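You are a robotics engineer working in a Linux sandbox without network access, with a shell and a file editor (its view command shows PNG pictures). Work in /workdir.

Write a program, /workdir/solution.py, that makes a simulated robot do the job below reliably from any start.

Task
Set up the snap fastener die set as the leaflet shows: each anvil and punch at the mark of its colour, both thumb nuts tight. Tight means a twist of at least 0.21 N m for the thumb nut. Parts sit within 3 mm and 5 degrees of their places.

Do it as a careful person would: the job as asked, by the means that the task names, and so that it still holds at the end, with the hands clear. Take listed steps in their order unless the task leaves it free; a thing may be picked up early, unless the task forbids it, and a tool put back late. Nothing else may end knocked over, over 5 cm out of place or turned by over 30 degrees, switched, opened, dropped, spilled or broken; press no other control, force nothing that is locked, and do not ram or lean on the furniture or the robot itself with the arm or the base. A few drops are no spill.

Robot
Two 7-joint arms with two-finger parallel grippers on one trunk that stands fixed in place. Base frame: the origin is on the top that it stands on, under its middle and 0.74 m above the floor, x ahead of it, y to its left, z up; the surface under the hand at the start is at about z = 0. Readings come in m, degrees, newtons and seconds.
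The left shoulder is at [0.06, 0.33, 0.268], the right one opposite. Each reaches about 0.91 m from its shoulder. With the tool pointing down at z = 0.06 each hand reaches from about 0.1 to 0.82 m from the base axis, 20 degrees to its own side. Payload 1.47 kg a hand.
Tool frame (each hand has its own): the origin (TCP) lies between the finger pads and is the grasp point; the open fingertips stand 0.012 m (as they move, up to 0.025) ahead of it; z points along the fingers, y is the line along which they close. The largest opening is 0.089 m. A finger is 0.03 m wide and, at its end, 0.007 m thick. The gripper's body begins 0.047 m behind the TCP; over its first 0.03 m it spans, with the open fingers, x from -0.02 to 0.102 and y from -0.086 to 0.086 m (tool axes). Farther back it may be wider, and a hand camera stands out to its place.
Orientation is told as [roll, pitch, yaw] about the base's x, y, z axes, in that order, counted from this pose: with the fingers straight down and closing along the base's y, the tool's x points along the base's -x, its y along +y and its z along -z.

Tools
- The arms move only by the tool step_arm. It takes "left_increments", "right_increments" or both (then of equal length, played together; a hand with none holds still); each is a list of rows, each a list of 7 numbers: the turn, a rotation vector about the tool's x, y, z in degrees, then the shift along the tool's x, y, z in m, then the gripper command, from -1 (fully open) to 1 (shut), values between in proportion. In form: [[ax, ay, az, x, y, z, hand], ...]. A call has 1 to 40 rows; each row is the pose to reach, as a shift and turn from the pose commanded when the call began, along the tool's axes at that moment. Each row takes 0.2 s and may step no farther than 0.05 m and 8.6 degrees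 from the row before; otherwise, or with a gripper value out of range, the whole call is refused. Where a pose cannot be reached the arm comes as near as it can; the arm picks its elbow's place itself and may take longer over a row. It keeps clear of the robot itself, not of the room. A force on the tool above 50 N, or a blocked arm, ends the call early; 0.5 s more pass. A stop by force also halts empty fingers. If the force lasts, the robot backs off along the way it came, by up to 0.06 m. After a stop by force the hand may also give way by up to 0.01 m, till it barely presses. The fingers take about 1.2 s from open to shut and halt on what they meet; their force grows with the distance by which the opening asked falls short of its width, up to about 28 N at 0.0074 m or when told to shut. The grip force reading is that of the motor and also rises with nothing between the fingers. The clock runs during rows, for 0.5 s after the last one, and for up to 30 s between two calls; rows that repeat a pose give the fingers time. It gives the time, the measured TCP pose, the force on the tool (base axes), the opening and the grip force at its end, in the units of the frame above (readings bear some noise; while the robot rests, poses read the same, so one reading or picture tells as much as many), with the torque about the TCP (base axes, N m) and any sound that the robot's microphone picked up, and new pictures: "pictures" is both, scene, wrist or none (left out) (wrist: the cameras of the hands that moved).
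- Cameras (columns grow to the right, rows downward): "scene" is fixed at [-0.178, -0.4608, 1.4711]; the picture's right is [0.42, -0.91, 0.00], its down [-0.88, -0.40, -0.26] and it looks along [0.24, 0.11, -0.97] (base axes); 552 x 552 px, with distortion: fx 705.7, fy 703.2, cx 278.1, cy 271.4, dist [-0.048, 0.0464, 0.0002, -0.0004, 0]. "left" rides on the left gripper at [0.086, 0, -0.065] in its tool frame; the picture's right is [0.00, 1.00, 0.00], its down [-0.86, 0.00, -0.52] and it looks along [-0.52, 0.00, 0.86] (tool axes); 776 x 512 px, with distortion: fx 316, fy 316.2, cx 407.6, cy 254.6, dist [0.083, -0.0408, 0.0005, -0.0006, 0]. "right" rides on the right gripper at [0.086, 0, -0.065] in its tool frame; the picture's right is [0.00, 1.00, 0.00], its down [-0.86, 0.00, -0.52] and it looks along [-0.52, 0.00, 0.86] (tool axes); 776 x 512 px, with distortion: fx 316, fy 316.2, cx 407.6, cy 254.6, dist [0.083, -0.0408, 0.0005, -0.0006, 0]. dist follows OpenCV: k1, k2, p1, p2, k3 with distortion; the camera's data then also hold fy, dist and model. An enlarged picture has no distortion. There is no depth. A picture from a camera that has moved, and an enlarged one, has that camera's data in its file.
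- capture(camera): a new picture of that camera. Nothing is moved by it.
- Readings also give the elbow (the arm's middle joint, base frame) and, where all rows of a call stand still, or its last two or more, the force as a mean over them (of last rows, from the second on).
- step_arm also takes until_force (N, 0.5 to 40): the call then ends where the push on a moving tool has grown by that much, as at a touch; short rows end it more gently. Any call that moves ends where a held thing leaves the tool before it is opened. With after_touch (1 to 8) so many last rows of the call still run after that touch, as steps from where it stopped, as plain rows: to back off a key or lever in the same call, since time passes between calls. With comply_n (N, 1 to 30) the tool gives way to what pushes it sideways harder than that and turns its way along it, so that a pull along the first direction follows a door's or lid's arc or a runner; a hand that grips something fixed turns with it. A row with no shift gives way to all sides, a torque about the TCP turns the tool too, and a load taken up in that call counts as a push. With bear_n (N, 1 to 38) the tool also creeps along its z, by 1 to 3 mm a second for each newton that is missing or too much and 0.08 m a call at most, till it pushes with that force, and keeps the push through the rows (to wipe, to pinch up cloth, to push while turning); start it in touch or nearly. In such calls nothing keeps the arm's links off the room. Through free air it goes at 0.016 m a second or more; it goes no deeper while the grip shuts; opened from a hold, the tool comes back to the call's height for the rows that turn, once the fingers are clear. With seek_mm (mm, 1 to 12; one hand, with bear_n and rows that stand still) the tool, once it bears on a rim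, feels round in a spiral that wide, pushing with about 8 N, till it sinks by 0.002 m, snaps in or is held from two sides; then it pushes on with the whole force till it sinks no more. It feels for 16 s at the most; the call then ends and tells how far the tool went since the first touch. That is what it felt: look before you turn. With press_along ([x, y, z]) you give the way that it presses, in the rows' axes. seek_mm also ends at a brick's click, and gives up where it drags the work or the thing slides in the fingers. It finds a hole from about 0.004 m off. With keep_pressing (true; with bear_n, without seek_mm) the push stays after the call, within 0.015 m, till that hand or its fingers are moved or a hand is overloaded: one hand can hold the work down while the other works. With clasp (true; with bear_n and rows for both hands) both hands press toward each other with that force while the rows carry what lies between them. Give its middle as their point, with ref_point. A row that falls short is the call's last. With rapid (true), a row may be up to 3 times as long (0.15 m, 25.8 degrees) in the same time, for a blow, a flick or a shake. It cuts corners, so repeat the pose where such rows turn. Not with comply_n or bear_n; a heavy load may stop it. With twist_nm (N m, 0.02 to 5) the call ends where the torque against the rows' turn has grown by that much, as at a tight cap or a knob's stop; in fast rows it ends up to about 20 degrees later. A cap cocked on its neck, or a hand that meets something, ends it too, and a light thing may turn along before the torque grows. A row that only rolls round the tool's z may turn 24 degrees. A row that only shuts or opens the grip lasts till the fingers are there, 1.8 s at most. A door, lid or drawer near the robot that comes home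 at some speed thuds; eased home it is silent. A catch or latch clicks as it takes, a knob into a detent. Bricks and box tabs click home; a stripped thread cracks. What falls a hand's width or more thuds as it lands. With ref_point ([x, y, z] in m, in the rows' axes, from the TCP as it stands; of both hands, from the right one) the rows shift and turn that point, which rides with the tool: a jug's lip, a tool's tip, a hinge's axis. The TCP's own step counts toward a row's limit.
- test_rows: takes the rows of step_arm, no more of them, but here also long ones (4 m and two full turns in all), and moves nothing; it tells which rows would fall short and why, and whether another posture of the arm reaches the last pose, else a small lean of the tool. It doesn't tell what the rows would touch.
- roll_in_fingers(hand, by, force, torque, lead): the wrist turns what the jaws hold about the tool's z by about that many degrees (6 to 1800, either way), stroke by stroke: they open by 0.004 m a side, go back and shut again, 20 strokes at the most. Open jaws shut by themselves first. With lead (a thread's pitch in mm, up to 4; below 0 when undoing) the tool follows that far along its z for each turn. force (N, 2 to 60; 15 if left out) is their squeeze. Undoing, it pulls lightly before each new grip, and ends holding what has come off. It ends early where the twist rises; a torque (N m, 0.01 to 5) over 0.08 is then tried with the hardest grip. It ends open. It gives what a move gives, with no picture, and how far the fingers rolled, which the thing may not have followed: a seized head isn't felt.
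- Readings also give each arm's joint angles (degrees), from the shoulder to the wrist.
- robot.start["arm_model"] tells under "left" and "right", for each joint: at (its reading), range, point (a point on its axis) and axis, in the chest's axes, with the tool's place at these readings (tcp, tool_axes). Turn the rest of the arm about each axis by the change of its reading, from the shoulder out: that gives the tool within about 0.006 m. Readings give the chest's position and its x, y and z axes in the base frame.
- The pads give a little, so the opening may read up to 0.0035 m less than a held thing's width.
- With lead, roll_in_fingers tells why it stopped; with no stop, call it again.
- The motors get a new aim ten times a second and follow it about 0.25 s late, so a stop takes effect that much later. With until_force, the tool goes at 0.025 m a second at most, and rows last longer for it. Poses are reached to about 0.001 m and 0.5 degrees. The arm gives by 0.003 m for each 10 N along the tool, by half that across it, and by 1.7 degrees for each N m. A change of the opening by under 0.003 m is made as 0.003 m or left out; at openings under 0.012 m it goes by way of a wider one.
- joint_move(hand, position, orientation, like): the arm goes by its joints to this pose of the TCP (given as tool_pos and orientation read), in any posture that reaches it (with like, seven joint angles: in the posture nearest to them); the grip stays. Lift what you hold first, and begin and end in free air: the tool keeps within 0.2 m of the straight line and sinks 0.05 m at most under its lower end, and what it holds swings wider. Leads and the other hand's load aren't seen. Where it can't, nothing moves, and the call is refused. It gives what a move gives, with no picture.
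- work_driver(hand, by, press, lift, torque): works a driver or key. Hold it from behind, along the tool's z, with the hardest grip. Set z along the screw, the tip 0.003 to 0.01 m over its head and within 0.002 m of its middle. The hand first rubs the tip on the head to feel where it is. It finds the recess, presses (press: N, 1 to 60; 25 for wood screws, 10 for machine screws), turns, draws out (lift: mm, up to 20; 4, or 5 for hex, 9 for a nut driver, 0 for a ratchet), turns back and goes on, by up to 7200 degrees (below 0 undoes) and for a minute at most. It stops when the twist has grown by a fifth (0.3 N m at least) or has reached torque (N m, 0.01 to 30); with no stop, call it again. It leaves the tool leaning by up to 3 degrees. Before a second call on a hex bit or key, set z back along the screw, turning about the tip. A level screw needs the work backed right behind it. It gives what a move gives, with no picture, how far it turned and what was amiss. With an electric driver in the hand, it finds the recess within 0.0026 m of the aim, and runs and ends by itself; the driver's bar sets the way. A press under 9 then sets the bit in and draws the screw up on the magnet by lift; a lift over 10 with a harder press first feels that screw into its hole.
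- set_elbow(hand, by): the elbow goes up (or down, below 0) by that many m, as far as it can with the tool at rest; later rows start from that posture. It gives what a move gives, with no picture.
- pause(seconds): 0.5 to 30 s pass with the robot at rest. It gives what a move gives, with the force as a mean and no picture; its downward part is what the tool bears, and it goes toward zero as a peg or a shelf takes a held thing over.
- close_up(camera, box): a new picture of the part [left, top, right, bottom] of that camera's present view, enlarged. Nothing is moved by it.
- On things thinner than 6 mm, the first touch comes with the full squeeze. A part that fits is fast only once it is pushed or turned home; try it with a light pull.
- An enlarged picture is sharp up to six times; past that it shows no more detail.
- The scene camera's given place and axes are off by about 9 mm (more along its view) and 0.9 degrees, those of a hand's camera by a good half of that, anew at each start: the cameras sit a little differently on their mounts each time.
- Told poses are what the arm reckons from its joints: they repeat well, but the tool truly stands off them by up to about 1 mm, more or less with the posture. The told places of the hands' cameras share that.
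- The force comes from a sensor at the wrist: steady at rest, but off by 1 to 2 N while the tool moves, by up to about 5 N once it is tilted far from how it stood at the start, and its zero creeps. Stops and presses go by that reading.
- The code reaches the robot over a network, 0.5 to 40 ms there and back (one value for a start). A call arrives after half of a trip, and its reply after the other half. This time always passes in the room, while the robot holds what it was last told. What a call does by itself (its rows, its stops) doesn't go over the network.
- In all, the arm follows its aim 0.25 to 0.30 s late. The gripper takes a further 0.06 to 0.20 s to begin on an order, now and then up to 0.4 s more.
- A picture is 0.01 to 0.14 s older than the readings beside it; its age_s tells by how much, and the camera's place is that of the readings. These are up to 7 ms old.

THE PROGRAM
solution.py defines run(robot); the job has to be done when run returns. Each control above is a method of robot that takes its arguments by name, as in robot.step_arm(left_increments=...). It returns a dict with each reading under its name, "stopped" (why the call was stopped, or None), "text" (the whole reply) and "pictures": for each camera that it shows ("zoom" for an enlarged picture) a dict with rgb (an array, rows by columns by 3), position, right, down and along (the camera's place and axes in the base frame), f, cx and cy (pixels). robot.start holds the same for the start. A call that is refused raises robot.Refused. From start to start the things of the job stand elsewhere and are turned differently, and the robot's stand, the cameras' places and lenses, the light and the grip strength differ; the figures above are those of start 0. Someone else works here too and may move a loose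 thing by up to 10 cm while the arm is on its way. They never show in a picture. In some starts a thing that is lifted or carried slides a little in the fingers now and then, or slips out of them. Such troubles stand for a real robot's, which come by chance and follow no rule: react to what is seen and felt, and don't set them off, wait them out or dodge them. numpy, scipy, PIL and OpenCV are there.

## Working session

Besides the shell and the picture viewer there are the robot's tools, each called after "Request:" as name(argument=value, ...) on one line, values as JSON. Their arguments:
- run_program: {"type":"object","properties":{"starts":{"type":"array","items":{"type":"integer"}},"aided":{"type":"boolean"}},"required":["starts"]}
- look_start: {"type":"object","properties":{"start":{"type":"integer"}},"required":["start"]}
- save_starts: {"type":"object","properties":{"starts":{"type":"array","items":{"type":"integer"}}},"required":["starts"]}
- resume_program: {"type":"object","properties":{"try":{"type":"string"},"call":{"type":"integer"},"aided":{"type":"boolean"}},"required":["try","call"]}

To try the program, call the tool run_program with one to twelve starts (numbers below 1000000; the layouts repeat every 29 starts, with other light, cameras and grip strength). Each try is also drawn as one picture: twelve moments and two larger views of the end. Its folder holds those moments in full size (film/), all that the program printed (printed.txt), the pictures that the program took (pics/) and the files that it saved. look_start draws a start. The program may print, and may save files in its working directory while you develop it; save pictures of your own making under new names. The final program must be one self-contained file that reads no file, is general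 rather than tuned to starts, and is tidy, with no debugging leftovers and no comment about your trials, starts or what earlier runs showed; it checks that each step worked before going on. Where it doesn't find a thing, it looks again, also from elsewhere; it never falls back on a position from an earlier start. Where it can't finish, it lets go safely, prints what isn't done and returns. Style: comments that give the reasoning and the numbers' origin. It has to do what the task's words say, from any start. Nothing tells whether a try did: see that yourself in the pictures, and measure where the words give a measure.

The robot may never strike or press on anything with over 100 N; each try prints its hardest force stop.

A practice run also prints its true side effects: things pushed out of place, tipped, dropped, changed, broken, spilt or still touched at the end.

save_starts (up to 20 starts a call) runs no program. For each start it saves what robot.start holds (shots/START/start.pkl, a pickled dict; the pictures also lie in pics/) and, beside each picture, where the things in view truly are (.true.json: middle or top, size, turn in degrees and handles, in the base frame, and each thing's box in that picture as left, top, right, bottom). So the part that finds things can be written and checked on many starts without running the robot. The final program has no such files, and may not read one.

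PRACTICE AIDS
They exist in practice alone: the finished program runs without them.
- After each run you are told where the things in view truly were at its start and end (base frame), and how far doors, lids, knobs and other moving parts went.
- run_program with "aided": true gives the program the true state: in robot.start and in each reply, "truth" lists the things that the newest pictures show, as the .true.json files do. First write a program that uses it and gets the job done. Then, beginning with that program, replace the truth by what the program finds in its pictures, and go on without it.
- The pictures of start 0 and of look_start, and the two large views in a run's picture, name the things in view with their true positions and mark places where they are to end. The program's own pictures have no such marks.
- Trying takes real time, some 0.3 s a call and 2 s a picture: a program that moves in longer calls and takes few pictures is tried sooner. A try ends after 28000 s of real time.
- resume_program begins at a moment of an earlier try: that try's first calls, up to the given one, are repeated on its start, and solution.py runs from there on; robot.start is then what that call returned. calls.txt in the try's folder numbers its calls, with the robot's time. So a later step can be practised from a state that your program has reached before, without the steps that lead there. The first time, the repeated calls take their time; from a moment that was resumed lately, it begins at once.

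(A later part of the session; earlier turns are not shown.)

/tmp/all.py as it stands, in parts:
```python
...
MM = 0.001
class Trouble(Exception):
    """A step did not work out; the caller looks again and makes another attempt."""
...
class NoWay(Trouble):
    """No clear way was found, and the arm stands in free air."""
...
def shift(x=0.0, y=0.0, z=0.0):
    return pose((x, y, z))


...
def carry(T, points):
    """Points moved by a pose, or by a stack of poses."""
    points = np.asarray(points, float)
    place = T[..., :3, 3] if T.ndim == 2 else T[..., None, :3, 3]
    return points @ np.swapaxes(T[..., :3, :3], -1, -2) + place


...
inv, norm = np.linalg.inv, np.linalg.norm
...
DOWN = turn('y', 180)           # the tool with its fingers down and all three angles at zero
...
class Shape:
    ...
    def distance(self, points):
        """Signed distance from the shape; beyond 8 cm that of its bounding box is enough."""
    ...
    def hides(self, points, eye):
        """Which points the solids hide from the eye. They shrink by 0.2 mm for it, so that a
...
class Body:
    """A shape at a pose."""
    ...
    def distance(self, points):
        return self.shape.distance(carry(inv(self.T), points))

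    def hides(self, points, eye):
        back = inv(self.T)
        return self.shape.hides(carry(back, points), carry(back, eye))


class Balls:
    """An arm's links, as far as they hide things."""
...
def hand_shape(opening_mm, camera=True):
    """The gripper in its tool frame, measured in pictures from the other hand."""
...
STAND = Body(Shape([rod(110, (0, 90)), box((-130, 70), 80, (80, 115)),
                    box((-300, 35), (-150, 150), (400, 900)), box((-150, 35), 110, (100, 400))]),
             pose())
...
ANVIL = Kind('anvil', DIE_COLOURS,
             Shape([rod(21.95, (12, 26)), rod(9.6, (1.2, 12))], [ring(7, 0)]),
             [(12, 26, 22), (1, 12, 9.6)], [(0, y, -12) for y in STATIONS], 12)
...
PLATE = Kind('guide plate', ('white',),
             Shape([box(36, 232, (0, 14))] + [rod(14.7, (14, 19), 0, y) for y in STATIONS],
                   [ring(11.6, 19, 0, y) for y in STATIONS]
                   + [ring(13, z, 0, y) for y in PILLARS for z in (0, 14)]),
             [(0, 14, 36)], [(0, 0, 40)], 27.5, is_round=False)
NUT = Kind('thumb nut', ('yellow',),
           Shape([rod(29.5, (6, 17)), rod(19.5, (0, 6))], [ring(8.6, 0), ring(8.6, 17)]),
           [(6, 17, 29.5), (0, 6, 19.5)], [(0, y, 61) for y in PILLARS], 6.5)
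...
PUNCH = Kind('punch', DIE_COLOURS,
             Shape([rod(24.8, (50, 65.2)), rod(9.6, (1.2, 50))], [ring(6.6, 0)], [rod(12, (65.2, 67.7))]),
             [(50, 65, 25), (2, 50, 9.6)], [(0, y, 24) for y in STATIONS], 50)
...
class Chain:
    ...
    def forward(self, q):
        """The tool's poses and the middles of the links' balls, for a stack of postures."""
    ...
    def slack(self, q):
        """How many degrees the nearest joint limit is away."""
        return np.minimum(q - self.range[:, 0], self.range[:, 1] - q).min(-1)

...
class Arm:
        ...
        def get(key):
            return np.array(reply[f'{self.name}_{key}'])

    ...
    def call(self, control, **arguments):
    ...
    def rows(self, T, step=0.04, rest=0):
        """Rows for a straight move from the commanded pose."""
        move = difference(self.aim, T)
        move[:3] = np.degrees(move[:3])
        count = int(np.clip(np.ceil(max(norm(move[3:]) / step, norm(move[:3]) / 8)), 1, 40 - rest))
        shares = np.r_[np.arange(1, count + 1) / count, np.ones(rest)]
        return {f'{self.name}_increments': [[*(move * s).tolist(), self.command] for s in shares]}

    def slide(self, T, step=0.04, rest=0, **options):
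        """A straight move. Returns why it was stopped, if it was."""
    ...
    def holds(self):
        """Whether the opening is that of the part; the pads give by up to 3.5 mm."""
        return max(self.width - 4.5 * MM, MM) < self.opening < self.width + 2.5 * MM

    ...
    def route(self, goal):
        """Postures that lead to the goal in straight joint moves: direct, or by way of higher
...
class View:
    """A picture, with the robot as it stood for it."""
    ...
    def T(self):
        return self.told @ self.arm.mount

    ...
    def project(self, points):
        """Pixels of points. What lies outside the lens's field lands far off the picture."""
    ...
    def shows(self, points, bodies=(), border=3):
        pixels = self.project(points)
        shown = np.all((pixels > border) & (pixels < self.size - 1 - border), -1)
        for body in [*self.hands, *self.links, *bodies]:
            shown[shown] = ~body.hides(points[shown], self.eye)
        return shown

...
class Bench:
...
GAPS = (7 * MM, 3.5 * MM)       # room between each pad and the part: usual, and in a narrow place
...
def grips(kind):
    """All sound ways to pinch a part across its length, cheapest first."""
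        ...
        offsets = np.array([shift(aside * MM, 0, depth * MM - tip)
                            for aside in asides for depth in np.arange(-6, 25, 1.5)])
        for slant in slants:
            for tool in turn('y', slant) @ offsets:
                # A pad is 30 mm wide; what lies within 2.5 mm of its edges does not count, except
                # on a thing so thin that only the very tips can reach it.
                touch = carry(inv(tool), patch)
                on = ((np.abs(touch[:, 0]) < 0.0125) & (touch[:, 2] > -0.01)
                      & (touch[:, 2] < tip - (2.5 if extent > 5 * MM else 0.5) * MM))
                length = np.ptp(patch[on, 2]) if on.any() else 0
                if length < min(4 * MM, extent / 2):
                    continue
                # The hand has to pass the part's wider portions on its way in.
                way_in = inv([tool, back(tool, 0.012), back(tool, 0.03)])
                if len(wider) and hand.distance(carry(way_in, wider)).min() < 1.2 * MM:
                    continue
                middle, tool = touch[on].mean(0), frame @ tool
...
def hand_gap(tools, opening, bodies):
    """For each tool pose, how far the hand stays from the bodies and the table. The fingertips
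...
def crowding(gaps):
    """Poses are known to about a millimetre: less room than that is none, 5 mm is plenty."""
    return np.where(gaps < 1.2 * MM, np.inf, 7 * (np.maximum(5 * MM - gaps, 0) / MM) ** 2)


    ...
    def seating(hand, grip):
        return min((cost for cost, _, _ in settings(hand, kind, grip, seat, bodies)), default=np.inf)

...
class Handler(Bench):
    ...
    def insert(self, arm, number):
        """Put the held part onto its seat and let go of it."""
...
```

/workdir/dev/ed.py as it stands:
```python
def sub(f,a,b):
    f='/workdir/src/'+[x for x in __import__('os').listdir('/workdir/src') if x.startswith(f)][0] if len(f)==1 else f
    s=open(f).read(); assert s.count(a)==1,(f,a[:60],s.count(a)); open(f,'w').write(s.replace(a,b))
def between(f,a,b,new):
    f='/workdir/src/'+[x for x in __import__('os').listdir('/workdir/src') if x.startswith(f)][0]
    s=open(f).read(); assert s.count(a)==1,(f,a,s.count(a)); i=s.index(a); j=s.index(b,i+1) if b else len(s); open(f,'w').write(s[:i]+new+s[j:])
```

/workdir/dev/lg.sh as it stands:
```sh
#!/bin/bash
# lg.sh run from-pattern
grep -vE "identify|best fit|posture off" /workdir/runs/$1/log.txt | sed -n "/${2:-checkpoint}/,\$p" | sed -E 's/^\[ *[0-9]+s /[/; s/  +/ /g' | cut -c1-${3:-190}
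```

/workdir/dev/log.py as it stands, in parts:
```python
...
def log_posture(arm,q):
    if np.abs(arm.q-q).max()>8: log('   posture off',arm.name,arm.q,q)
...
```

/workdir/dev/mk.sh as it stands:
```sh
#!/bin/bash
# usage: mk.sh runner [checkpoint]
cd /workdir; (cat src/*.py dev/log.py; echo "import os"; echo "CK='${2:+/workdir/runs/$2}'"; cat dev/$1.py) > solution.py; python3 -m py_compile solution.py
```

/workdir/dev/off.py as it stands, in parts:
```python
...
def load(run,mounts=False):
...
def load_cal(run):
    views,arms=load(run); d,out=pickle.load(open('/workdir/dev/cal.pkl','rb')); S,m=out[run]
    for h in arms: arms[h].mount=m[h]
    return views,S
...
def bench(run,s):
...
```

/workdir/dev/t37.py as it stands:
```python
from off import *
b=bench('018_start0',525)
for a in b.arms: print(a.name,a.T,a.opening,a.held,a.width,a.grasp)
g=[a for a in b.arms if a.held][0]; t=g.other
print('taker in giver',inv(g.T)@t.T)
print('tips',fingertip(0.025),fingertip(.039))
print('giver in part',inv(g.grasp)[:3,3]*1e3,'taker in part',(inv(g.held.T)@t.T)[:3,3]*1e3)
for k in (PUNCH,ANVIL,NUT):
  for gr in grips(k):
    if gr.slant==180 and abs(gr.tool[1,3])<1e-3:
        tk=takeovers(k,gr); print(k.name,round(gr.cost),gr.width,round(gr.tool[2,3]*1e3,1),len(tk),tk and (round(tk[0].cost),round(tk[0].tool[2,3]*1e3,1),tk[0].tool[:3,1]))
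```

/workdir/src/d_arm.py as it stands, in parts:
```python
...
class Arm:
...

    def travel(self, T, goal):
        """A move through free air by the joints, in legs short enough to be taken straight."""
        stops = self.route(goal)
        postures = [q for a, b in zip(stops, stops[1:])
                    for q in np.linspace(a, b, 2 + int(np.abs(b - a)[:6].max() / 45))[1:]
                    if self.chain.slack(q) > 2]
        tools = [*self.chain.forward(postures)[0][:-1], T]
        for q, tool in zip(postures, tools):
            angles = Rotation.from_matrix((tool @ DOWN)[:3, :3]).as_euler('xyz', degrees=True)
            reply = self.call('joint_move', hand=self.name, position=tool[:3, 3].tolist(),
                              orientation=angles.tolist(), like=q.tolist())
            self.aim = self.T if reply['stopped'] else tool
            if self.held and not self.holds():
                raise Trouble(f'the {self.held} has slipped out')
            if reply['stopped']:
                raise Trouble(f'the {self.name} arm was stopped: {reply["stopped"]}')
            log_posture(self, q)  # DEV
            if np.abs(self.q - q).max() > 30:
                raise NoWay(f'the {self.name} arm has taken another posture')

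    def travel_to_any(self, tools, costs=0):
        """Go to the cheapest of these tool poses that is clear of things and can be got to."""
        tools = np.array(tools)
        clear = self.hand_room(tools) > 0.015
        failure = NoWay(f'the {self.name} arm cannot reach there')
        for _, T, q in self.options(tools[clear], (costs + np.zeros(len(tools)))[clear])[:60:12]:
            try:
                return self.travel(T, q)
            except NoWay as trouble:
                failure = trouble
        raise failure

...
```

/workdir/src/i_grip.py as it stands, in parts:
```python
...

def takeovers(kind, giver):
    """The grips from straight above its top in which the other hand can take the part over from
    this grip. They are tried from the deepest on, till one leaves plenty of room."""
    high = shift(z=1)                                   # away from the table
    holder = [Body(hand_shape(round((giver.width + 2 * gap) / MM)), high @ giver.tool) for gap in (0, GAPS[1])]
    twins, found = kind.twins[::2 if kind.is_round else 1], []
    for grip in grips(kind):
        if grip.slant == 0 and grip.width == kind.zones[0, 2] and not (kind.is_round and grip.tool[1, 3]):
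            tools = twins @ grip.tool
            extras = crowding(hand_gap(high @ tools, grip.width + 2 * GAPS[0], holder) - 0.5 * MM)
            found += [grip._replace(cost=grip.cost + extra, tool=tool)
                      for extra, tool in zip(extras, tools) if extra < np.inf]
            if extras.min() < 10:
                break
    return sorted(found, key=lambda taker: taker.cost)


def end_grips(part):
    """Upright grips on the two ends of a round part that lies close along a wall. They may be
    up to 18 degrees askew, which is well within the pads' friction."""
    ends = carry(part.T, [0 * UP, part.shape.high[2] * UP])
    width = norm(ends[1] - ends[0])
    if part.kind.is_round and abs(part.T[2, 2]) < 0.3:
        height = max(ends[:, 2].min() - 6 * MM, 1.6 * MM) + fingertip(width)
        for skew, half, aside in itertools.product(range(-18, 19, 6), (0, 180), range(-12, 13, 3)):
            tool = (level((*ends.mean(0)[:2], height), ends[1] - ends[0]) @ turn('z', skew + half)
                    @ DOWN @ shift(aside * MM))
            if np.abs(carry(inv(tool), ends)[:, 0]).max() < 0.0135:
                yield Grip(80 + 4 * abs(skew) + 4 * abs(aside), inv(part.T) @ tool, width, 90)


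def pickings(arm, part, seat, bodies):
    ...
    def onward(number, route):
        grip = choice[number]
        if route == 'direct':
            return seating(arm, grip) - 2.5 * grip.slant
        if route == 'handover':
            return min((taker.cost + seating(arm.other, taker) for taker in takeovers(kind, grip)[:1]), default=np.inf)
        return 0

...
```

```bash
cd /workdir; grep -h refused runs/01[6-8]*/log.txt | sed -E 's/^\[ *[0-9]+s /[/; s/  +/ /g; s/it found no way there; nothing moved//' | awk '!s[substr($0,1,110)]++' | cut -c1-230; cat > dev/t38.py <<'E'
from off import *
b=bench('018_start3',141)
arm=b.arms[1]
print(arm.other.q, arm.other.T[:3,3])
def parts(arm,q):
    tools,balls=arm.chain.forward(q); link,radii=arm.chain.link,arm.chain.radii
    st=STAND.distance(balls)[0]-radii
    ot,ob=arm.other.chain.forward(arm.other.q)
    gaps=(norm(balls[:,:,None]-ob[:,None],axis=-1)-radii[:,None]-radii)[0]
    hand=arm.hand().distance(carry(inv(tools),ob))[0]-radii
    i=np.argmin(st); j=np.unravel_index(np.argmin(gaps),gaps.shape); k=np.argmin(hand)
    # distance to the axis x=0,y=0
    rad=np.hypot(balls[0,:,0],balls[0,:,1])-radii; m=np.argmin(rad)
    return f'tool {tools[0,:3,3]} stand {st[i]*1e3:.0f} link {link[i]} at {balls[0,i]} | other {gaps[j]*1e3:.0f} links {link[j[0]]},{link[j[1]]} | hand {hand[k]*1e3:.0f} link {link[k]} | axis {rad[m]*1e3:.0f} z {balls[0,m,2]:.2f}'
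for tag,q in (('at',[51.7,25.2,26.5,106.9,-1.7,52.6,77.2]),('ref',[50.82,21.1,27.57,103.77,0.05,59.54,76.88]),('ref',[48.24,27.66,31.96,106.51,-18.43,50.99,14.]),('ref',[54.47,26.09,24.8,106.74,-13.9,50.13,11.]),('at',[54.3,25.,25.1,106.5,-13.4,51.4,55.7]),('ref',[53.4,20.96,26.44,103.41,-10.93,58.15,54.07]),('ref',[12.69,10.07,67.63,125.97,-12.04,50.79,-47.32])):
    print(tag,parts(arm,np.array(q)))
E
cd dev; python3 t38.py; sed -n '131,143p;177,191p' ../runs/018_start3/replies.txt | cut -c1-200
```

```text
[c300 #81] refused joint_move right  [-16.8 -29.9 -36. 157.5 110.9 -27.2 -2.7] [-16.98 -26.39 -25.07 156.96 73.64 -3.64 46.6 ] [ 0.16 -0.67 0.16] [0.3368768496935693, -0.6643931626057646, 0.22028743370388287]
[c300 #81] refused joint_move right  [-16.8 -29.9 -36. 157.5 110.9 -27.2 -2.7] [-24.49 -26.85 -17.13 157.02 77.38 -3.53 43.87] [ 0.16 -0.67 0.16] [0.33054232918573273, -0.6664621082387399, 0.23164064396863354]
[c300 #81] refused joint_move right  [-16.8 -29.9 -36. 157.5 110.9 -27.2 -2.7] [-10.19 -27.48 -30.26 157.56 70.5 -3.4 50.87] [ 0.16 -0.67 0.16] [0.352346365087243, -0.6495613685545998, 0.21498639610139147]
[c300 #81] refused joint_move right  [-16.8 -29.9 -36. 157.5 110.9 -27.2 -2.7] [-23.78 -27.72 -15.99 157.53 78.35 -3.27 44.87] [ 0.16 -0.67 0.16] [0.33901461709752495, -0.6552819026095101, 0.2333160136143791]
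[c300 #81] refused joint_move right  [-16.8 -29.9 -36. 157.5 110.9 -27.2 -2.7] [-18.41 -25.08 -21.25 155.83 74.99 -3.9 47.87] [ 0.16 -0.67 0.16] [0.3489697113463661, -0.6607677730695597, 0.2268754351278196]
[c302 #81] refused joint_move right  [ 17.1 -38.2 -40.5 136.7 90. -19.6 -53.3] [ 44.59 -37.62 -46.24 135.07 49.74 9.51 -82.51] [ 0.42 -0.67 0.39] [0.5777375819690656, -0.39835326408019445, 0.4390538400226622]
[c302 #81] refused joint_move right  [ 17.1 -38.2 -40.5 136.7 90. -19.6 -53.3] [ 2.85 -39.3 -37.31 134.33 53.36 16.19 -41.87] [ 0.42 -0.67 0.39] [0.44950060759674143, -0.6398111322282812, 0.48404570829833204]
[c302 #81] refused joint_move right  [ 17.1 -38.2 -40.5 136.7 90. -19.6 -53.3] [ -0.85 -38.11 -35.03 134.48 55.14 15.45 -33.87] [ 0.42 -0.67 0.39] [0.4422343232377431, -0.6497238620886138, 0.4832554048977401]
[c66 #22] refused joint_move right  [ 33.8 -15. 21.1 139.1 17.3 73.7 25.7] [ 68.44 -38.97 -9.52 172.91 -0.23 74.38 -61.69] [ 0.19 -0.05 0.18] [0.09592924074164826, -0.22934946561641123, 0.09398728645343657]
[c133 #49] refused joint_move right  [ -4.1 6.2 45.3 123.6 -29.2 70.1 -4.2] [ 3.84 30.01 85.71 124.51 -35.76 58.57 -10.53] [ 0.43 -0.13 0.16] [0.11504316932430736, 0.12535439139350713, 0.14817020056668917]
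[c143 #50] refused joint_move right  [ -5.4 26.6 98.4 117.7 -28.1 69. -75.1] [ -2.29 -9.54 60.9 136.1 -4.91 69.03 -69.73] [0.12 0.13 0.23] [0.2598346527612007, -0.07514954876517155, 0.14261773991306514]
[c144 #50] refused joint_move right  [ -7.8 26.4 103.7 111.5 -26.2 76.6 -76.1] [ -3.32 -6.46 65.86 137.3 -2.29 65.53 -55.19] [0.12 0.13 0.28] [0.2300042028995577, -0.05414729669540502, 0.12158794462331696]
[c144 #50] refused joint_move right  [ -7.8 26.4 103.7 111.5 -26.2 76.6 -76.1] [-16.74 -10. 72.58 111.96 1.25 51.47 -59.71] [0.12 0.13 0.28] [0.3558583385944144, 0.12225396071478323, 0.31745635348198326]
[c144 #50] refused joint_move right  [ -7.8 26.4 103.7 111.5 -26.2 76.6 -76.1] [-16.29 -8.82 65.57 136.48 4.17 68.57 -72.65] [0.12 0.13 0.28] [0.27242183820087873, -0.09244012928604634, 0.13024924910247976]
[c247 #65] refused joint_move right  [ -8.3 18.4 82.5 127.7 -14.2 63.8 135.3] [ 16.76 6.28 66.48 116.09 -7.04 61.02 129.97] [0.17 0.05 0.13] [0.13423635993441047, 0.14592448361226068, 0.21563535337309397]
[c302 #72] refused joint_move right  [ 0.7 -37.4 30.2 152.5 -116.7 -26.3 76.8] [ 4.37 -40.91 21.35 154.11 -76.38 5.65 75.29] [ 0.3 -0.04 0.23] [0.4405439418532604, -0.11073875413685094, 0.34203651248790234]
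[c302 #72] refused joint_move right  [ 0.7 -37.4 30.2 152.5 -116.7 -26.3 76.8] [ 4.82 -39.75 21.26 156.25 -76.89 2.69 70.87] [ 0.3 -0.04 0.23] [0.4293728210072547, -0.10363807538512827, 0.3140531818484787]
[c302 #72] refused joint_move right  [ 0.7 -37.4 30.2 152.5 -116.7 -26.3 76.8] [ 7.75 -39.78 18.36 156.25 -79.23 2.72 77.87] [ 0.3 -0.04 0.23] [0.425679100235684, -0.10121187599838036, 0.3180427605376811]
[c302 #72] refused joint_move right  [ 0.7 -37.4 30.2 152.5 -116.7 -26.3 76.8] [ 3.36 -39.85 22.71 156.23 -75.73 2.77 84.87] [ 0.3 -0.04 0.23] [0.43140858340081656, -0.10524481493916876, 0.31278335065790197]
[c302 #72] refused joint_move right  [ 0.7 -37.4 30.2 152.5 -116.7 -26.3 76.8] [ 3.35 -39.85 22.71 156.24 -75.73 2.77 89.87] [ 0.3 -0.04 0.23] [0.4314046817410154, -0.10523927616318829, 0.3127860594038595]
[c302 #72] refused joint_move right  [ 0.7 -37.4 30.2 152.5 -116.7 -26.3 76.8] [ 3.35 -39.84 22.71 156.23 -75.73 2.77 59.87] [ 0.3 -0.04 0.23] [0.431423906913854, -0.1052413112304812, 0.31276847647434636]
[c400 #96] refused joint_move right  [ 55.4 -25.2 -47. 154.8 110.7 -19.2 100.3] [ 57.16 -27.65 -39.2 156.53 67.83 2.83 104.15] [ 0.43 -0.37 0.14] [0.4782634766636338, -0.2113222665557408, 0.20174993351362958]
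[c400 #96] refused joint_move right  [ 55.4 -25.2 -47. 154.8 110.7 -19.2 100.3] [ 57.34 -27.06 -39.78 156.13 68.32 4.09 98.53] [ 0.43 -0.37 0.14] [0.47818836856155467, -0.2093833213829709, 0.199149340242249]
[c400 #96] refused joint_move right  [ 55.4 -25.2 -47. 154.8 110.7 -19.2 100.3] [ 57.34 -27.05 -39.78 156.13 68.32 4.09 108.53] [ 0.43 -0.37 0.14] [0.47818420641272885, -0.20936797334384383, 0.19914054206314635]
[c400 #96] refused joint_move right  [ 55.4 -25.2 -47. 154.8 110.7 -19.2 100.3] [ 55.54 -26.71 -37.94 156.19 69.58 3.85 87.53] [ 0.43 -0.37 0.14] [0.4784699190429018, -0.2128948769120926, 0.19992347682740153]
[c400 #96] refused joint_move right  [ 55.4 -25.2 -47. 154.8 110.7 -19.2 100.3] [ 57.35 -27.05 -39.78 156.12 68.32 4.09 113.53] [ 0.43 -0.37 0.14] [0.4781856987433213, -0.2093626706890216, 0.19913648720128885]
[c400 #96] refused joint_move right  [ 55.4 -25.2 -47. 154.8 110.7 -19.2 100.3] [ 51.75 -26.27 -34.02 156.27 72.12 3.56 90.53] [ 0.43 -0.37 0.14] [0.4788926062557986, -0.218686656708786, 0.20316747881794772]
[c423 #99] refused joint_move right  [ 70.5 19.1 -93.7 123.3 31.6 77.1 7.2] [108. -2.22 -75.71 132.57 14.26 74.14 26. ] [ 0.45 -0.4 0.18] [0.2994736402375301, -0.10981465637193989, 0.1419041225317085]
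[c423 #99] refused joint_move right  [ 70.5 19.1 -93.7 123.3 31.6 77.1 7.2] [102.89 -14.48 -72.22 137.71 9.12 67.4 44. ] [ 0.45 -0.4 0.18] [0.29933083737924027, -0.1108532868832136, 0.1419041225317085]
[c141 #50] refused joint_move right  [ 51.7 25.2 26.5 106.9 -1.7 52.6 77.2] [ 50.82 21.1 27.57 103.77 0.05 59.54 76.88] [0.17 0.2 0.11] [0.16591658413540888, 0.20082926361512432, 0.16073164418840696]
[c180 #56] refused joint_move right  [ 11.6 -7.9 1.6 117.7 -20.5 70.5 14.4] [ 48.24 27.66 31.96 106.51 -18.43 50.99 14. ] [ 0.5 -0.3 0.29] [0.18732508362398417, 0.20725104984504303, 0.10162570460476475]
[c180 #56] refused joint_move right  [ 11.6 -7.9 1.6 117.7 -20.5 70.5 14.4] [ 48.25 27.67 31.96 106.5 -18.43 51. 44. ] [ 0.5 -0.3 0.29] [0.18732508362398417, 0.20725104984504303, 0.10162570460476475]
[c180 #56] refused joint_move right  [ 11.6 -7.9 1.6 117.7 -20.5 70.5 14.4] [ 54.47 26.09 24.8 106.74 -13.9 50.13 11. ] [ 0.5 -0.3 0.29] [0.18732508362398417, 0.20725104984504303, 0.10162570460476475]
[c180 #56] refused joint_move right  [ 11.6 -7.9 1.6 117.7 -20.5 70.5 14.4] [ 54.47 26.09 24.79 106.73 -13.9 50.14 41. ] [ 0.5 -0.3 0.29] [0.18732508362398417, 0.20725104984504303, 0.10162570460476475]
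[c189 #58] refused joint_move right  [ 54.3 25. 25.1 106.5 -13.4 51.4 55.7] [ 53.4 20.96 26.44 103.41 -10.93 58.15 54.07] [0.19 0.21 0.11] [0.18686044764414816, 0.20631737929427343, 0.16170930366152236]
[c228 #63] refused joint_move right  [ 0.1 -6.3 35.2 124.1 -14. 65.5 -38.3] [ 12.69 10.07 67.63 125.97 -12.04 50.79 -47.32] [ 0.43 -0.13 0.22] [0.15035182420994977, 0.1211372289911864, 0.14844727801551044]
[c135 #51] refused joint_move right  [ 11.5 -8.2 0.1 112.5 -8.5 73.4 57.7] [ 52.7 22.7 25.92 104.32 -0.17 52.16 106.7 ] [ 0.51 -0.27 0.32] [0.1696857223910237, 0.22528712626713043, 0.15005341488599225]
[c165 #57] refused joint_move right  [ 13.3 -13. 3.3 117.1 -17.9 75.3 14.7] [ 42.69 16.43 39.53 114.41 -12.95 53.47 13.83] [ 0.48 -0.27 0.32] [0.1524398239772613, 0.1726839028061079, 0.1476855669556701]
[-20.3 -43.8 -33.9 129.3 -22.6  89.2  14.2] [0.16 0.62 0.33]
at tool [0.17 0.2  0.11] stand 21 link 3 at [ 0.11 -0.17  0.52] | other 46 links 7,1 | hand 28 link 0 | axis 130 z 0.46
ref tool [0.17 0.2  0.16] stand 19 link 3 at [ 0.1  -0.19  0.53] | other 52 links 7,1 | hand 24 link 1 | axis 124 z 0.50
ref tool [0.19 0.21 0.1 ] stand 31 link 3 at [ 0.12 -0.17  0.52] | other 40 links 7,1 | hand 24 link 1 | axis 134 z 0.46
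ref tool [0.19 0.21 0.1 ] stand 16 link 3 at [ 0.1  -0.17  0.52] | other 40 links 7,1 | hand 24 link 1 | axis 123 z 0.46
at tool [0.19 0.21 0.11] stand 15 link 3 at [ 0.1  -0.17  0.52] | other 39 links 7,1 | hand 23 link 1 | axis 121 z 0.47
ref tool [0.19 0.21 0.16] stand 13 link 3 at [ 0.09 -0.19  0.53] | other 45 links 7,1 | hand 23 link 1 | axis 114 z 0.50
ref tool [0.15 0.12 0.15] stand 32 link 6 at [0.15 0.12 0.4 ] | other 87 links 7,1 | hand 28 link 1 | axis 81 z 0.40
131 left joint_move  [[0.3373, 0.4896, 0.2703], [-0.2, -0.1, 0.5], [0.01, -0.01, 0.01], 0.0887] None []
132 left joint_move  [[0.1598, 0.6202, 0.3302], [0.3, -0.1, 0.2], [0.03, 0.05, 0.0], 0.0887] None []
133 right step_arm {'right_increments': (2, [-0.0, 0.0, 0.0, 0.0, 0.0, 0.0, 0.1892])} [[0.1605, -0.6201, 0.3295], [0.0, 0.1, -0.1], [-0.01, 0.02, -0.01], 0.036] None []
134 right joint_move  [[0.4986, -0.29, 0.2713], [0.1, 0.2, -0.1], [-0.02, 0.01, -0.01], 0.036] None []
135 right joint_move  [[0.1769, 0.202, 0.1002], [0.0, 0.1, -0.1], [-0.02, 0.01, 0.0], 0.036] None []
136 right step_arm {'right_increments': (2, [0.0, 0.0, 0.0, 0.0, 0.0, 0.0, 0.1892])} [[0.1769, 0.202, 0.1001], [0.0, 0.2, 0.0], [-0.03, 0.0, 0.0], 0.036] None []
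137 right close_up  [None, None, None, None] None []
138 right step_arm {'right_increments': (1, [0.0, 0.0, 0.0, -0.0004, 0.0004, 0.0157, 0.1892])} [[0.1737, 0.2023, 0.0849], [-0.2, 0.4, 0.2], [-0.07, -0.03, 0.0], 0.036] None []
139 right step_arm {'right_increments': (2, [0.0, 0.0, 0.0, 0.0, 0.0, 0.045, 0.1892]), 'until_force': 6} [[0.1659, 0.2015, 0.0403], [0.1, 0.2, 0.2], [-0.03, 0.02, 0.01], 0.036] None []
140 right step_arm {'right_increments': (2, [0.0, 0.0, 0.0, 0.0, 0.0, 0.0, 1.0])} [[0.1659, 0.2014, 0.0402], [0.1, 0.0, 0.1], [-0.04, 0.01, 0.01], 0.022] None []
141 right step_arm {'right_increments': (5, [0.0, 0.0, 0.0, -0.0122, 0.0, -0.0689, 1.0])} [[0.1658, 0.2009, 0.1108], [0.1, 0.2, -0.5], [-0.04, 0.01, -0.01], 0.022] None []
142 right joint_move  [[0.153, 0.1166, 0.1094], [0.0, 0.3, -0.5], [-0.04, 0.0, 0.0], 0.022] None []
143 right step_arm {'right_increments': (2, [0.0, -0.0, 0.0, 0.008, -0.0001, 0.0443, 1.0])} [[0.1522, 0.1175, 0.0643], [0.1, 0.3, -0.3], [-0.03, 0.0, 0.0], 0.022] None []
177 left joint_move  [[0.4591, 0.3687, 0.2586], [-0.2, 0.1, 1.0], [-0.04, -0.02, 0.0], 0.0284] None []
178 left joint_move  [[0.1594, 0.62, 0.3299], [-0.2, 0.3, 0.4], [-0.04, -0.03, 0.02], 0.0284] None []
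179 right step_arm {'right_increments': (2, [-0.0, 0.0, 0.0, 0.0, 0.0, 0.0, 0.4685])} [[0.1598, -0.6198, 0.3302], [0.1, 0.1, 0.0], [-0.01, 0.01, 0.0], 0.0236] None []
180 right joint_move  [[0.5046, -0.3002, 0.2879], [-0.1, 0.4, -0.2], [-0.05, -0.02, 0.01], 0.0236] None []
181 right joint_move  [[0.1871, 0.2073, 0.101], [0.2, 0.0, -0.2], [-0.01, 0.03, -0.01], 0.0236] None []
182 right step_arm {'right_increments': (2, [-0.0, 0.0, -0.0, 0.0, -0.0, 0.0, 0.4685])} [[0.1871, 0.2073, 0.1013], [0.1, 0.0, 0.1], [0.01, 0.02, 0.0], 0.0236] None []
183 right close_up  [None, None, None, None] None []
184 right step_arm {'right_increments': (1, [-0.0, 0.0, -0.0, -0.0005, 0.0005, 0.0154, 0.4685])} [[0.1872, 0.2072, 0.0861], [0.0, 0.2, -0.1], [-0.03, 0.01, 0.0], 0.0236] None []
185 right step_arm {'right_increments': (2, [-0.0, 0.0, -0.0, 0.0, -0.0, 0.045, 0.4685]), 'until_force': 6} [[0.1869, 0.2064, 0.0412], [0.0, 0.0, 0.0], [0.0, 0.0, -0.01], 0.0236] None []
186 right step_arm {'right_increments': (2, [-0.0, 0.0, -0.0, 0.0, -0.0, 0.0, 1.0])} [[0.187, 0.2064, 0.0411], [0.1, 0.1, 0.0], [0.0, -0.01, -0.01], 0.0095] None []
187 right step_arm {'right_increments': (5, [-0.0, 0.0, -0.0, 0.0, -0.0, -0.07, 1.0])} [[0.1871, 0.2064, 0.1118], [-0.1, -0.1, -0.5], [0.02, 0.0, -0.01], 0.0095] None []
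188 right close_up  [None, None, None, None] None []
189 left step_arm {'left_increments': (2, [0.0, 0.0, -0.0, 0.0, -0.0, 0.0, 0.1892])} [[0.1598, 0.6199, 0.3299], [-0.4, 0.1, 0.5], [-0.02, -0.05, 0.02], 0.0356] None []
190 right joint_move  [[0.1765, 0.19, 0.1391], [0.2, -0.1, -0.3], [-0.01, 0.0, -0.01], 0.0095] None []
191 right joint_move  [[0.2193, 0.1839, 0.1719], [-0.3, -0.1, -0.3], [0.01, -0.08, -0.04], 0.0095] None []
```

```bash
cd /workdir; cat > dev/t39.py <<'E'
from off import *
def blind(run):
    meta=[]
    with open('/workdir/runs/'+run+'/views.pkl','rb') as fh:
        while fh.peek(1): meta+=pickle.load(fh)
    out=[]
    for m in meta:
        v=View.__new__(View); v.arm=types.SimpleNamespace(name=m['hand'],mount=m['mount']); v.size=np.array([776,512])
        for a in('told','focus','centre','lens','tool','tag'): setattr(v,a,m[a])
        v.hands=[Body(hand_shape(round(m['opening']*1e3)-4*m.get('held',0),False),m['tool']),Body(hand_shape(round(m['other_opening']*1e3)-4*m.get('other_held',0)),m['other'])]
        v.links=[Balls(*b) for b in m.get('links',[])]; v.meta=m; out.append(v)
    return out
if __name__=='__main__':
  V=blind('018_start2'); p=np.array([[0.079,0.216,0.019]])
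  for i,v in enumerate(V):
    if v.tag=='whole': print(i,v.arm.name,v.eye,v.project(p)[0],v.shows(p)[0],[bool(b.hides(p,v.eye)[0]) for b in v.hands+v.links])
  a=json.load(open('/workdir/allt.json'))
  for s in a:
    th=a[s]['things'] if isinstance(a[s],dict) else a[s]
    P=np.array([t['centre'] for t in th]); print(s,P.min(0)[:2],P.max(0)[:2],[ (t['name'][:5],t['centre'][:2]) for t in th if t['centre'][0]<0.1])
E
cd dev; python3 t39.py | cut -c1-220 | awk 'NR<=22 || /^[0-9]+ \[/' ; ./lg.sh 018_start2 "left shoe" 150 | grep -E "green|shoe" | head
```

```text
0 left [ 0.19 -0.    0.42] [608.    56.08] True [False, False, False, False]
5 left [0.36 0.1  0.41] [620.99 -70.94] False [False, False, False, False]
6 left [0.37 0.33 0.41] [ 519.13 -161.42] False [False, False, False, False]
7 left [0.14 0.35 0.41] [312.52  66.64] True [False, False, False, False]
8 right [0.19 0.04 0.41] [572.68  57.93] True [False, False, False, False]
13 right [ 0.15 -0.17  0.42] [747.75 105.66] True [False, False, False, False]
14 right [ 0.15 -0.35  0.42] [ 839.77 -327.14] False [False, False, False, False]
15 right [ 0.39 -0.33  0.42] [ 414.31 -770.78] False [False, False, False, False]
16 right [ 0.37 -0.12  0.42] [ 643.48 -272.47] False [False, False, False, False]
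51 left [0.37 0.08 0.41] [688.07  32.54] True [False, False, False, False]
52 left [0.39 0.32 0.41] [634.22 -87.99] False [False, False, False, False]
53 left [0.14 0.35 0.41] [313.85  65.64] True [False, False, False, False]
54 right [ 0.15 -0.15  0.42] [711.29 -20.06] False [False, False, False, False]
55 right [ 0.15 -0.37  0.42] [ 919.5  -102.68] False [False, False, False, False]
56 right [ 0.37 -0.37  0.42] [ 936.7  -405.62] False [False, False, False, False]
57 right [ 0.37 -0.12  0.42] [ 643.43 -272.69] False [False, False, False, False]
61 left [0.37 0.08 0.41] [638.82 -73.97] False [False, False, False, False]
62 left [0.38 0.36 0.41] [ 606.12 -120.22] False [False, False, False, False]
63 left [0.14 0.33 0.41] [408.89  40.62] False [False, False, True, False]
64 right [ 0.1  -0.13  0.42] [709.97 145.26] True [False, False, False, False]
65 right [ 0.17 -0.39  0.42] [ 954.74 -148.14] False [False, False, False, False]
66 right [ 0.43 -0.38  0.42] [ 401.4  -913.69] False [False, False, False, False]
0 [ 0.08 -0.62] [0.4  0.14] [('pilla', [0.082, -0.502])]
1 [ 0.11 -0.61] [0.56 0.19] []
2 [ 0.08 -0.44] [0.45 0.39] [('anvil', [0.079, 0.216])]
3 [ 0.15 -0.52] [0.53 0.3 ] []
4 [ 0.15 -0.38] [0.67 0.55] []
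5 [ 0.15 -0.48] [0.5  0.43] []
6 [ 0.09 -0.49] [0.49 0.35] [('anvil', [0.087, 0.111])]
7 [ 0.1  -0.63] [0.51 0.19] [('thumb', [0.097, -0.459])]
8 [ 0.07 -0.51] [0.43 0.3 ] [('anvil', [0.069, 0.164]), ('anvil', [0.085, 0.049])]
9 [ 0.14 -0.46] [0.55 0.26] []
10 [ 0.13 -0.41] [0.44 0.34] []
11 [ 0.11 -0.32] [0.47 0.49] []
12 [ 0.09 -0.27] [0.52 0.39] [('anvil', [0.092, 0.171])]
13 [ 0.06 -0.4 ] [0.58 0.49] [('ureth', [0.061, -0.23])]
14 [ 0.13 -0.66] [0.47 0.26] []
15 [ 0.1  -0.53] [0.42 0.25] [('cloth', [0.098, 0.062])]
16 [ 0.12 -0.54] [0.56 0.39] []
17 [ 0.12 -0.44] [0.6  0.49] []
18 [ 0.07 -0.35] [0.44 0.44] [('pilla', [0.071, -0.211])]
19 [ 0.04 -0.53] [0.58 0.31] [('anvil', [0.074, 0.08]), ('anvil', [0.043, 0.15])]
[c12 #5] left shoe [0.3 0.04 0.02] misfit 0.0006787109203648979 ['green', 'blue', 'red']
[c33 #13] right shoe [0.3 0.04 0.02] misfit 0.00020783430787379986 ['green', 'blue', 'red']
[c113 #47] examine green [0.36 0.28 0.06] [array([0.36, 0.28, 0.06])] green punch
[c204 #72] examine green [ 0.61 -0.65 0.04] [] None
[c208 #74] examine green [ 0.62 -0.66 0.02] [] None
 part, seat = self.choose(kind, number), self.shoe.T @ kind.seats[number]
<run_path>.Stuck: the green anvil is nowhere to be seen
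```

```bash
cd /workdir; ls dev/*.py | tr '\n' ' '; cat dev/util.py | head -40; python3 - <<'E'
import json
a=json.load(open('allt.json'))
for s in ('2','4'):
    print(s)
    for t in a[s]['things'] if isinstance(a[s],dict) else a[s]:
        if t['name'] in('anvil','punch'): print(t['name'],t['centre'],t['yaw'],t['tilt'])
E
ls shots | tr '\n' ' '; ls shots/2 shots/2/pics
```

```text
dev/collect.py dev/collect2.py dev/dims.py dev/e1.py dev/e2.py dev/e3.py dev/e4.py dev/ed.py dev/log.py dev/mini.py dev/off.py dev/run_probe.py dev/run_see.py dev/run_work.py dev/t1.py dev/t10.py dev/t11.py dev/t12.py dev/t13.py dev/t14.py dev/t15.py dev/t16.py dev/t17.py dev/t18.py dev/t19.py dev/t2.py dev/t20.py dev/t21.py dev/t22.py dev/t23.py dev/t24.py dev/t25.py dev/t26.py dev/t3.py dev/t30.py dev/t31.py dev/t32.py dev/t33.py dev/t34.py dev/t35.py dev/t36.py dev/t37.py dev/t38.py dev/t39.py dev/t4.py dev/t5.py dev/t6.py dev/t7.py dev/t8.py dev/t9.py dev/util.py import json,glob,pickle,os
import numpy as np, cv2
def loadpic(path):
    path=path[:-4] if path.endswith('.png') else path
    d=json.load(open(path+'.json'))
    p={k:(np.array(v,float) if isinstance(v,list) else v) for k,v in d.items()}
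    p['rgb']=cv2.imread(path+'.png')[...,::-1].copy()
    p['name']=os.path.basename(path)
    return p
def proj(p,X):
    X=np.asarray(X,float); d=X-p['position']
    x=d@p['right']; y=d@p['down']; z=d@p['along']
    z=np.where(z<1e-3,np.nan,z)
    x=x/z;y=y/z
    if p.get('dist') is not None:
        k1,k2,p1,p2,k3=p['dist']; r2=x*x+y*y; g=1+k1*r2+k2*r2*r2
        g=np.where(r2>2.6,np.nan,g)
        x,y=x*g+2*p1*x*y+p2*(r2+2*x*x), y*g+p1*(r2+2*y*y)+2*p2*x*y
    return np.stack([p['f']*x+p['cx'],p.get('fy',p['f'])*y+p['cy']],-1)
def ortho(p,x0,x1,y0,y1,z,res):
    xs=np.arange(x1,x0,-res); ys=np.arange(y1,y0,-res)
    X=np.stack(np.broadcast_arrays(xs[:,None],ys[None,:],z),-1)
    uv=np.nan_to_num(proj(p,X),nan=-100).astype(np.float32)
    return cv2.remap(p['rgb'],uv[...,0],uv[...,1],cv2.INTER_LINEAR)
def grid(ims,cols,size=None):
    if size: ims=[cv2.resize(i,size,interpolation=cv2.INTER_AREA) for i in ims]
    h=max(i.shape[0] for i in ims); w=max(i.shape[1] for i in ims)
    rows=-(-len(ims)//cols); G=np.zeros((rows*h,cols*w,3),np.uint8)
    for k,i in enumerate(ims): G[k//cols*h:k//cols*h+i.shape[0],k%cols*w:k%cols*w+i.shape[1]]=i
    return G
def show(im,name='v'): cv2.imwrite(f'/workdir/view/{name}.png',np.ascontiguousarray(im[...,::-1]))
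def label(im,t,org=(5,18)):
    im=np.ascontiguousarray(im); cv2.putText(im,str(t),org,0,0.55,(0,0,0),3); cv2.putText(im,str(t),org,0,0.55,(255,255,0),1); return im
def plane(p,O,U,V,ur,vr,res=0.00025,step=10):
    """rectify on plane O+u*U+v*V; u to the right, v upward; ranges in mm"""
    us=np.arange(ur[0]/1e3,ur[1]/1e3,res); vs=np.arange(vr[1]/1e3,vr[0]/1e3,-res)
    X=np.array(O)+us[None,:,None]*np.array(U)+vs[:,None,None]*np.array(V)
    uv=np.nan_to_num(proj(p,X),nan=-100).astype(np.float32)
    im=cv2.remap(p['rgb'],uv[...,0],uv[...,1],cv2.INTER_LINEAR)
    im=(255*(im/255.)**0.6).astype(np.uint8); ov=im.copy()
2
anvil [0.304, 0.276, 0.013] 102.0 0
punch [0.339, 0.217, 0.01] 71.0 81
anvil [0.14, 0.2, 0.013] -105.0 0
punch [0.335, 0.36, 0.038] -90.0 0
anvil [0.079, 0.216, 0.013] -79.0 0
punch [0.36, 0.281, 0.034] -34.0 0
4
anvil [0.153, 0.173, 0.013] 81.0 0
punch [0.29, 0.213, 0.01] 151.0 81
anvil [0.264, 0.218, 0.011] -43.0 90
punch [0.335, 0.36, 0.038] -90.0 0
anvil [0.157, 0.233, 0.013] -11.0 0
punch [0.335, 0.31, 0.038] -90.0 0
0 1 10 11 12 13 14 15 16 17 18 19 2 3 4 5 6 7 8 9 shots/2:
pics
start.pkl

shots/2/pics:
000_left.json
000_left.png
000_left.true.json
000_right.json
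000_right.png
000_right.true.json
000_scene.json
000_scene.png
000_scene.true.json
```

```bash
cd /workdir; cat dev/run_see.py; cat > /tmp/e.py <<'E'
import sys; sys.path.insert(0,'/workdir/dev')
from ed import *
between('i','def takeovers(kind, giver):','def end_grips',
'''def takeovers(kind, giver, spare=0.5 * MM):
    """The grips from straight above its top in which the other hand, open and shut, has this much
    to spare beside the giving one. They are tried from the deepest on, till one has plenty."""
    high = shift(z=1)                                   # away from the table
    holder = [Body(hand_shape(round((giver.width + 2 * gap) / MM)), high @ giver.tool) for gap in (0, GAPS[1])]
    twins, found = kind.twins[::2 if kind.is_round else 1], []
    for grip in grips(kind):
        if grip.slant == 0 and grip.width == kind.zones[0, 2] and not (kind.is_round and grip.tool[1, 3]):
            tools = twins @ grip.tool
            gaps = np.minimum(hand_gap(high @ tools, grip.width + 2 * GAPS[0], holder[:1]),
                              hand_gap(high @ tools, grip.width, holder))
            extras = crowding(gaps - spare)
            found += [grip._replace(cost=grip.cost + extra, tool=tool)
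                      for extra, tool in zip(extras, tools) if extra < np.inf]
            if extras.min() < 10:
                break
    return sorted(found, key=lambda taker: taker.cost)


''')
sub('i','''            return min((taker.cost + seating(arm.other, taker) for taker in takeovers(kind, grip)[:1]), default=np.inf)
''','''            return min((taker.cost + seating(arm.other, taker) for taker in takeovers(kind, grip, 2 * MM)[:1]),
                       default=np.inf)
''')
between('d','    def travel(self, T, goal):','    def travel_to_any',
'''    def swing(self, T, q):
        """A short move by the joints. Returns why it was stopped, if it was. Beside the robot's
        own body joint_move keeps a wider berth than rows do, so what it refuses is gone in rows."""
        angles = Rotation.from_matrix((T @ DOWN)[:3, :3]).as_euler('xyz', degrees=True)
        try:
            stopped = self.call('joint_move', hand=self.name, position=T[:3, 3].tolist(),
                                orientation=angles.tolist(), like=q.tolist())['stopped']
            self.aim = self.T if stopped else T
            return stopped
        except NoWay:
            between = np.linspace(self.q, q, 2 + int(np.abs(q - self.q).max() / 20))[1:-1]
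            for tool in [*self.chain.forward(between)[0], T]:
                if stopped := self.slide(tool, step=0.025):
                    return stopped
                if norm((self.T - tool)[:3, 3]) > 5 * MM:
                    raise

    def travel(self, T, goal):
        """A move through free air by the joints, in legs short enough to be taken straight."""
        stops = self.route(goal)
        postures = [q for a, b in zip(stops, stops[1:])
                    for q in np.linspace(a, b, 2 + int(np.abs(b - a)[:6].max() / 45))[1:]
                    if self.chain.slack(q) > 2]
        for q, tool in zip(postures, [*self.chain.forward(postures)[0][:-1], T]):
            stopped = self.swing(tool, q)
            if self.held and not self.holds():
                raise Trouble(f'the {self.held} has slipped out')
            if stopped:
                raise Trouble(f'the {self.name} arm was stopped: {stopped}')
            log_posture(self, q)  # DEV
            if np.abs(self.q - q).max() > 30:
                raise NoWay(f'the {self.name} arm has taken another posture')

''')
E
python3 /tmp/e.py; cd dev; python3 t37.py | tail -n +19 | awk '$5>0' | cut -c1-110 | head -40
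```

```text
def run(robot):
    b=Bench(robot); b.survey()
    allt=json.load(open('/workdir/allt.json')) if False else None
    pickle.dump(dict(parts=[(p.kind.name,p.colour,p.T) for p in b.parts],fixtures=[f.T for f in b.fixtures],q=[a.q for a in b.arms],T=[a.T for a in b.arms],marks=b.marks),open('world.pkl','wb'))
    for p in b.parts: log(p,carry(p.T,(p.shape.low+p.shape.high)/2),angle(p.T[:3,2],UP))
punch 55 0.0096 23.7 24 (60, np.float64(77.9), array([1., 0., 0.]))
punch 57 0.0096 22.2 24 (42, np.float64(76.4), array([1., 0., 0.]))
punch 58 0.0096 20.7 12 (24, np.float64(74.9), array([1., 0., 0.]))
punch 60 0.0096 19.2 12 (15, np.float64(74.9), array([1., 0., 0.]))
punch 61 0.0096 17.7 12 (15, np.float64(74.9), array([1., 0., 0.]))
punch 63 0.0096 16.2 12 (15, np.float64(74.9), array([1., 0., 0.]))
punch 63 0.0096 -4.8 12 (15, np.float64(74.9), array([1., 0., 0.]))
punch 64 0.0096 -3.3 12 (15, np.float64(74.9), array([1., 0., 0.]))
punch 64 0.0096 -1.8 12 (15, np.float64(74.9), array([1., 0., 0.]))
punch 64 0.0096 14.7 12 (15, np.float64(74.9), array([1., 0., 0.]))
punch 64 0.0096 -0.3 12 (15, np.float64(74.9), array([1., 0., 0.]))
punch 65 0.0096 1.2 12 (15, np.float64(74.9), array([1., 0., 0.]))
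punch 65 0.0096 2.7 12 (15, np.float64(74.9), array([1., 0., 0.]))
punch 65 0.0096 4.2 12 (15, np.float64(74.9), array([1., 0., 0.]))
punch 66 0.0096 13.2 12 (15, np.float64(74.9), array([1., 0., 0.]))
punch 66 0.0096 5.7 12 (15, np.float64(74.9), array([1., 0., 0.]))
punch 66 0.0096 7.2 12 (15, np.float64(74.9), array([1., 0., 0.]))
punch 67 0.0096 8.7 12 (15, np.float64(74.9), array([1., 0., 0.]))
punch 67 0.0096 10.2 12 (15, np.float64(74.9), array([1., 0., 0.]))
punch 67 0.0096 11.7 12 (15, np.float64(74.9), array([1., 0., 0.]))
anvil 51 0.0096 -15.3 36 (47, np.float64(39.5), array([1., 0., 0.]))
anvil 75 0.0096 -16.8 36 (29, np.float64(38.0), array([1., 0., 0.]))
thumb nut 20 0.029500000000000002 0.3 0 []
thumb nut 22 0.029500000000000002 1.8 0 []
thumb nut 25 0.029500000000000002 3.3 0 []
thumb nut 27 0.029500000000000002 4.8 0 []
thumb nut 29 0.029500000000000002 6.3 0 []
thumb nut 32 0.029500000000000002 7.8 0 []
thumb nut 34 0.029500000000000002 9.3 0 []
thumb nut 36 0.029500000000000002 10.8 0 []
```

```bash
cd /workdir; cat > /tmp/e.py <<'E'
import sys; sys.path.insert(0,'/workdir/dev')
from ed import *
sub('i','(2.5 if extent > 5 * MM else 0.5)','(2.5 if extent > 7 * MM else 0.5)')
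E
python3 /tmp/e.py; cd dev; cat > t37.py <<'E'
from off import *
for k in (PUNCH,ANVIL,NUT,PLATE):
  n=0
  for gr in grips(k):
    if gr.slant>=150 and abs(gr.tool[1,3])<(1e-3 if k.is_round else 1):
        tk=takeovers(k,gr,2*MM)
        if tk: print(k.name,gr.slant,round(gr.cost),round(gr.width,3),np.round(gr.tool[:3,3]*1e3,1),len(tk),round(tk[0].cost),np.round(tk[0].tool[:3,3]*1e3,1)); n+=1
        if n>=3: break
E
python3 t37.py; cd ..; dev/mk.sh run_see
```

```text
punch 180 55 0.01 [ 0.  -0.  23.7] 24 77 [ 0.   0.  79.4]
punch 180 57 0.01 [ 0.  -0.  22.2] 24 60 [ 0.   0.  77.9]
punch 180 58 0.01 [ 0.  -0.  20.7] 24 42 [ 0.   0.  76.4]
anvil 180 51 0.01 [  0.   -0.  -15.3] 36 64 [ 0.  0. 41.]
anvil 180 75 0.01 [  0.   -0.  -16.8] 36 47 [ 0.   0.  39.5]
anvil 170 93 0.01 [  0.   -0.1 -17.2] 24 71 [ 0.  0. 41.]
thumb nut 180 40 0.02 [  0.   -0.  -20.5] 24 77 [ 0.   0.  34.7]
thumb nut 150 84 0.03 [  0.    0.5 -13.3] 2 161 [ 0.   0.  34.7]
thumb nut 150 84 0.03 [  0.   -0.5 -13.3] 2 161 [ 0.   0.  34.7]
guide plate 180 15 0.036 [ 0.  -0.  -8.3] 2 93 [  0.  -40.   23.8]
guide plate 180 16 0.036 [ 0.  -0.  -9.8] 2 93 [  0.  -40.   23.8]
guide plate 180 16 0.036 [ 0.  -0.  -6.8] 2 93 [  0.  -40.   23.8]
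```

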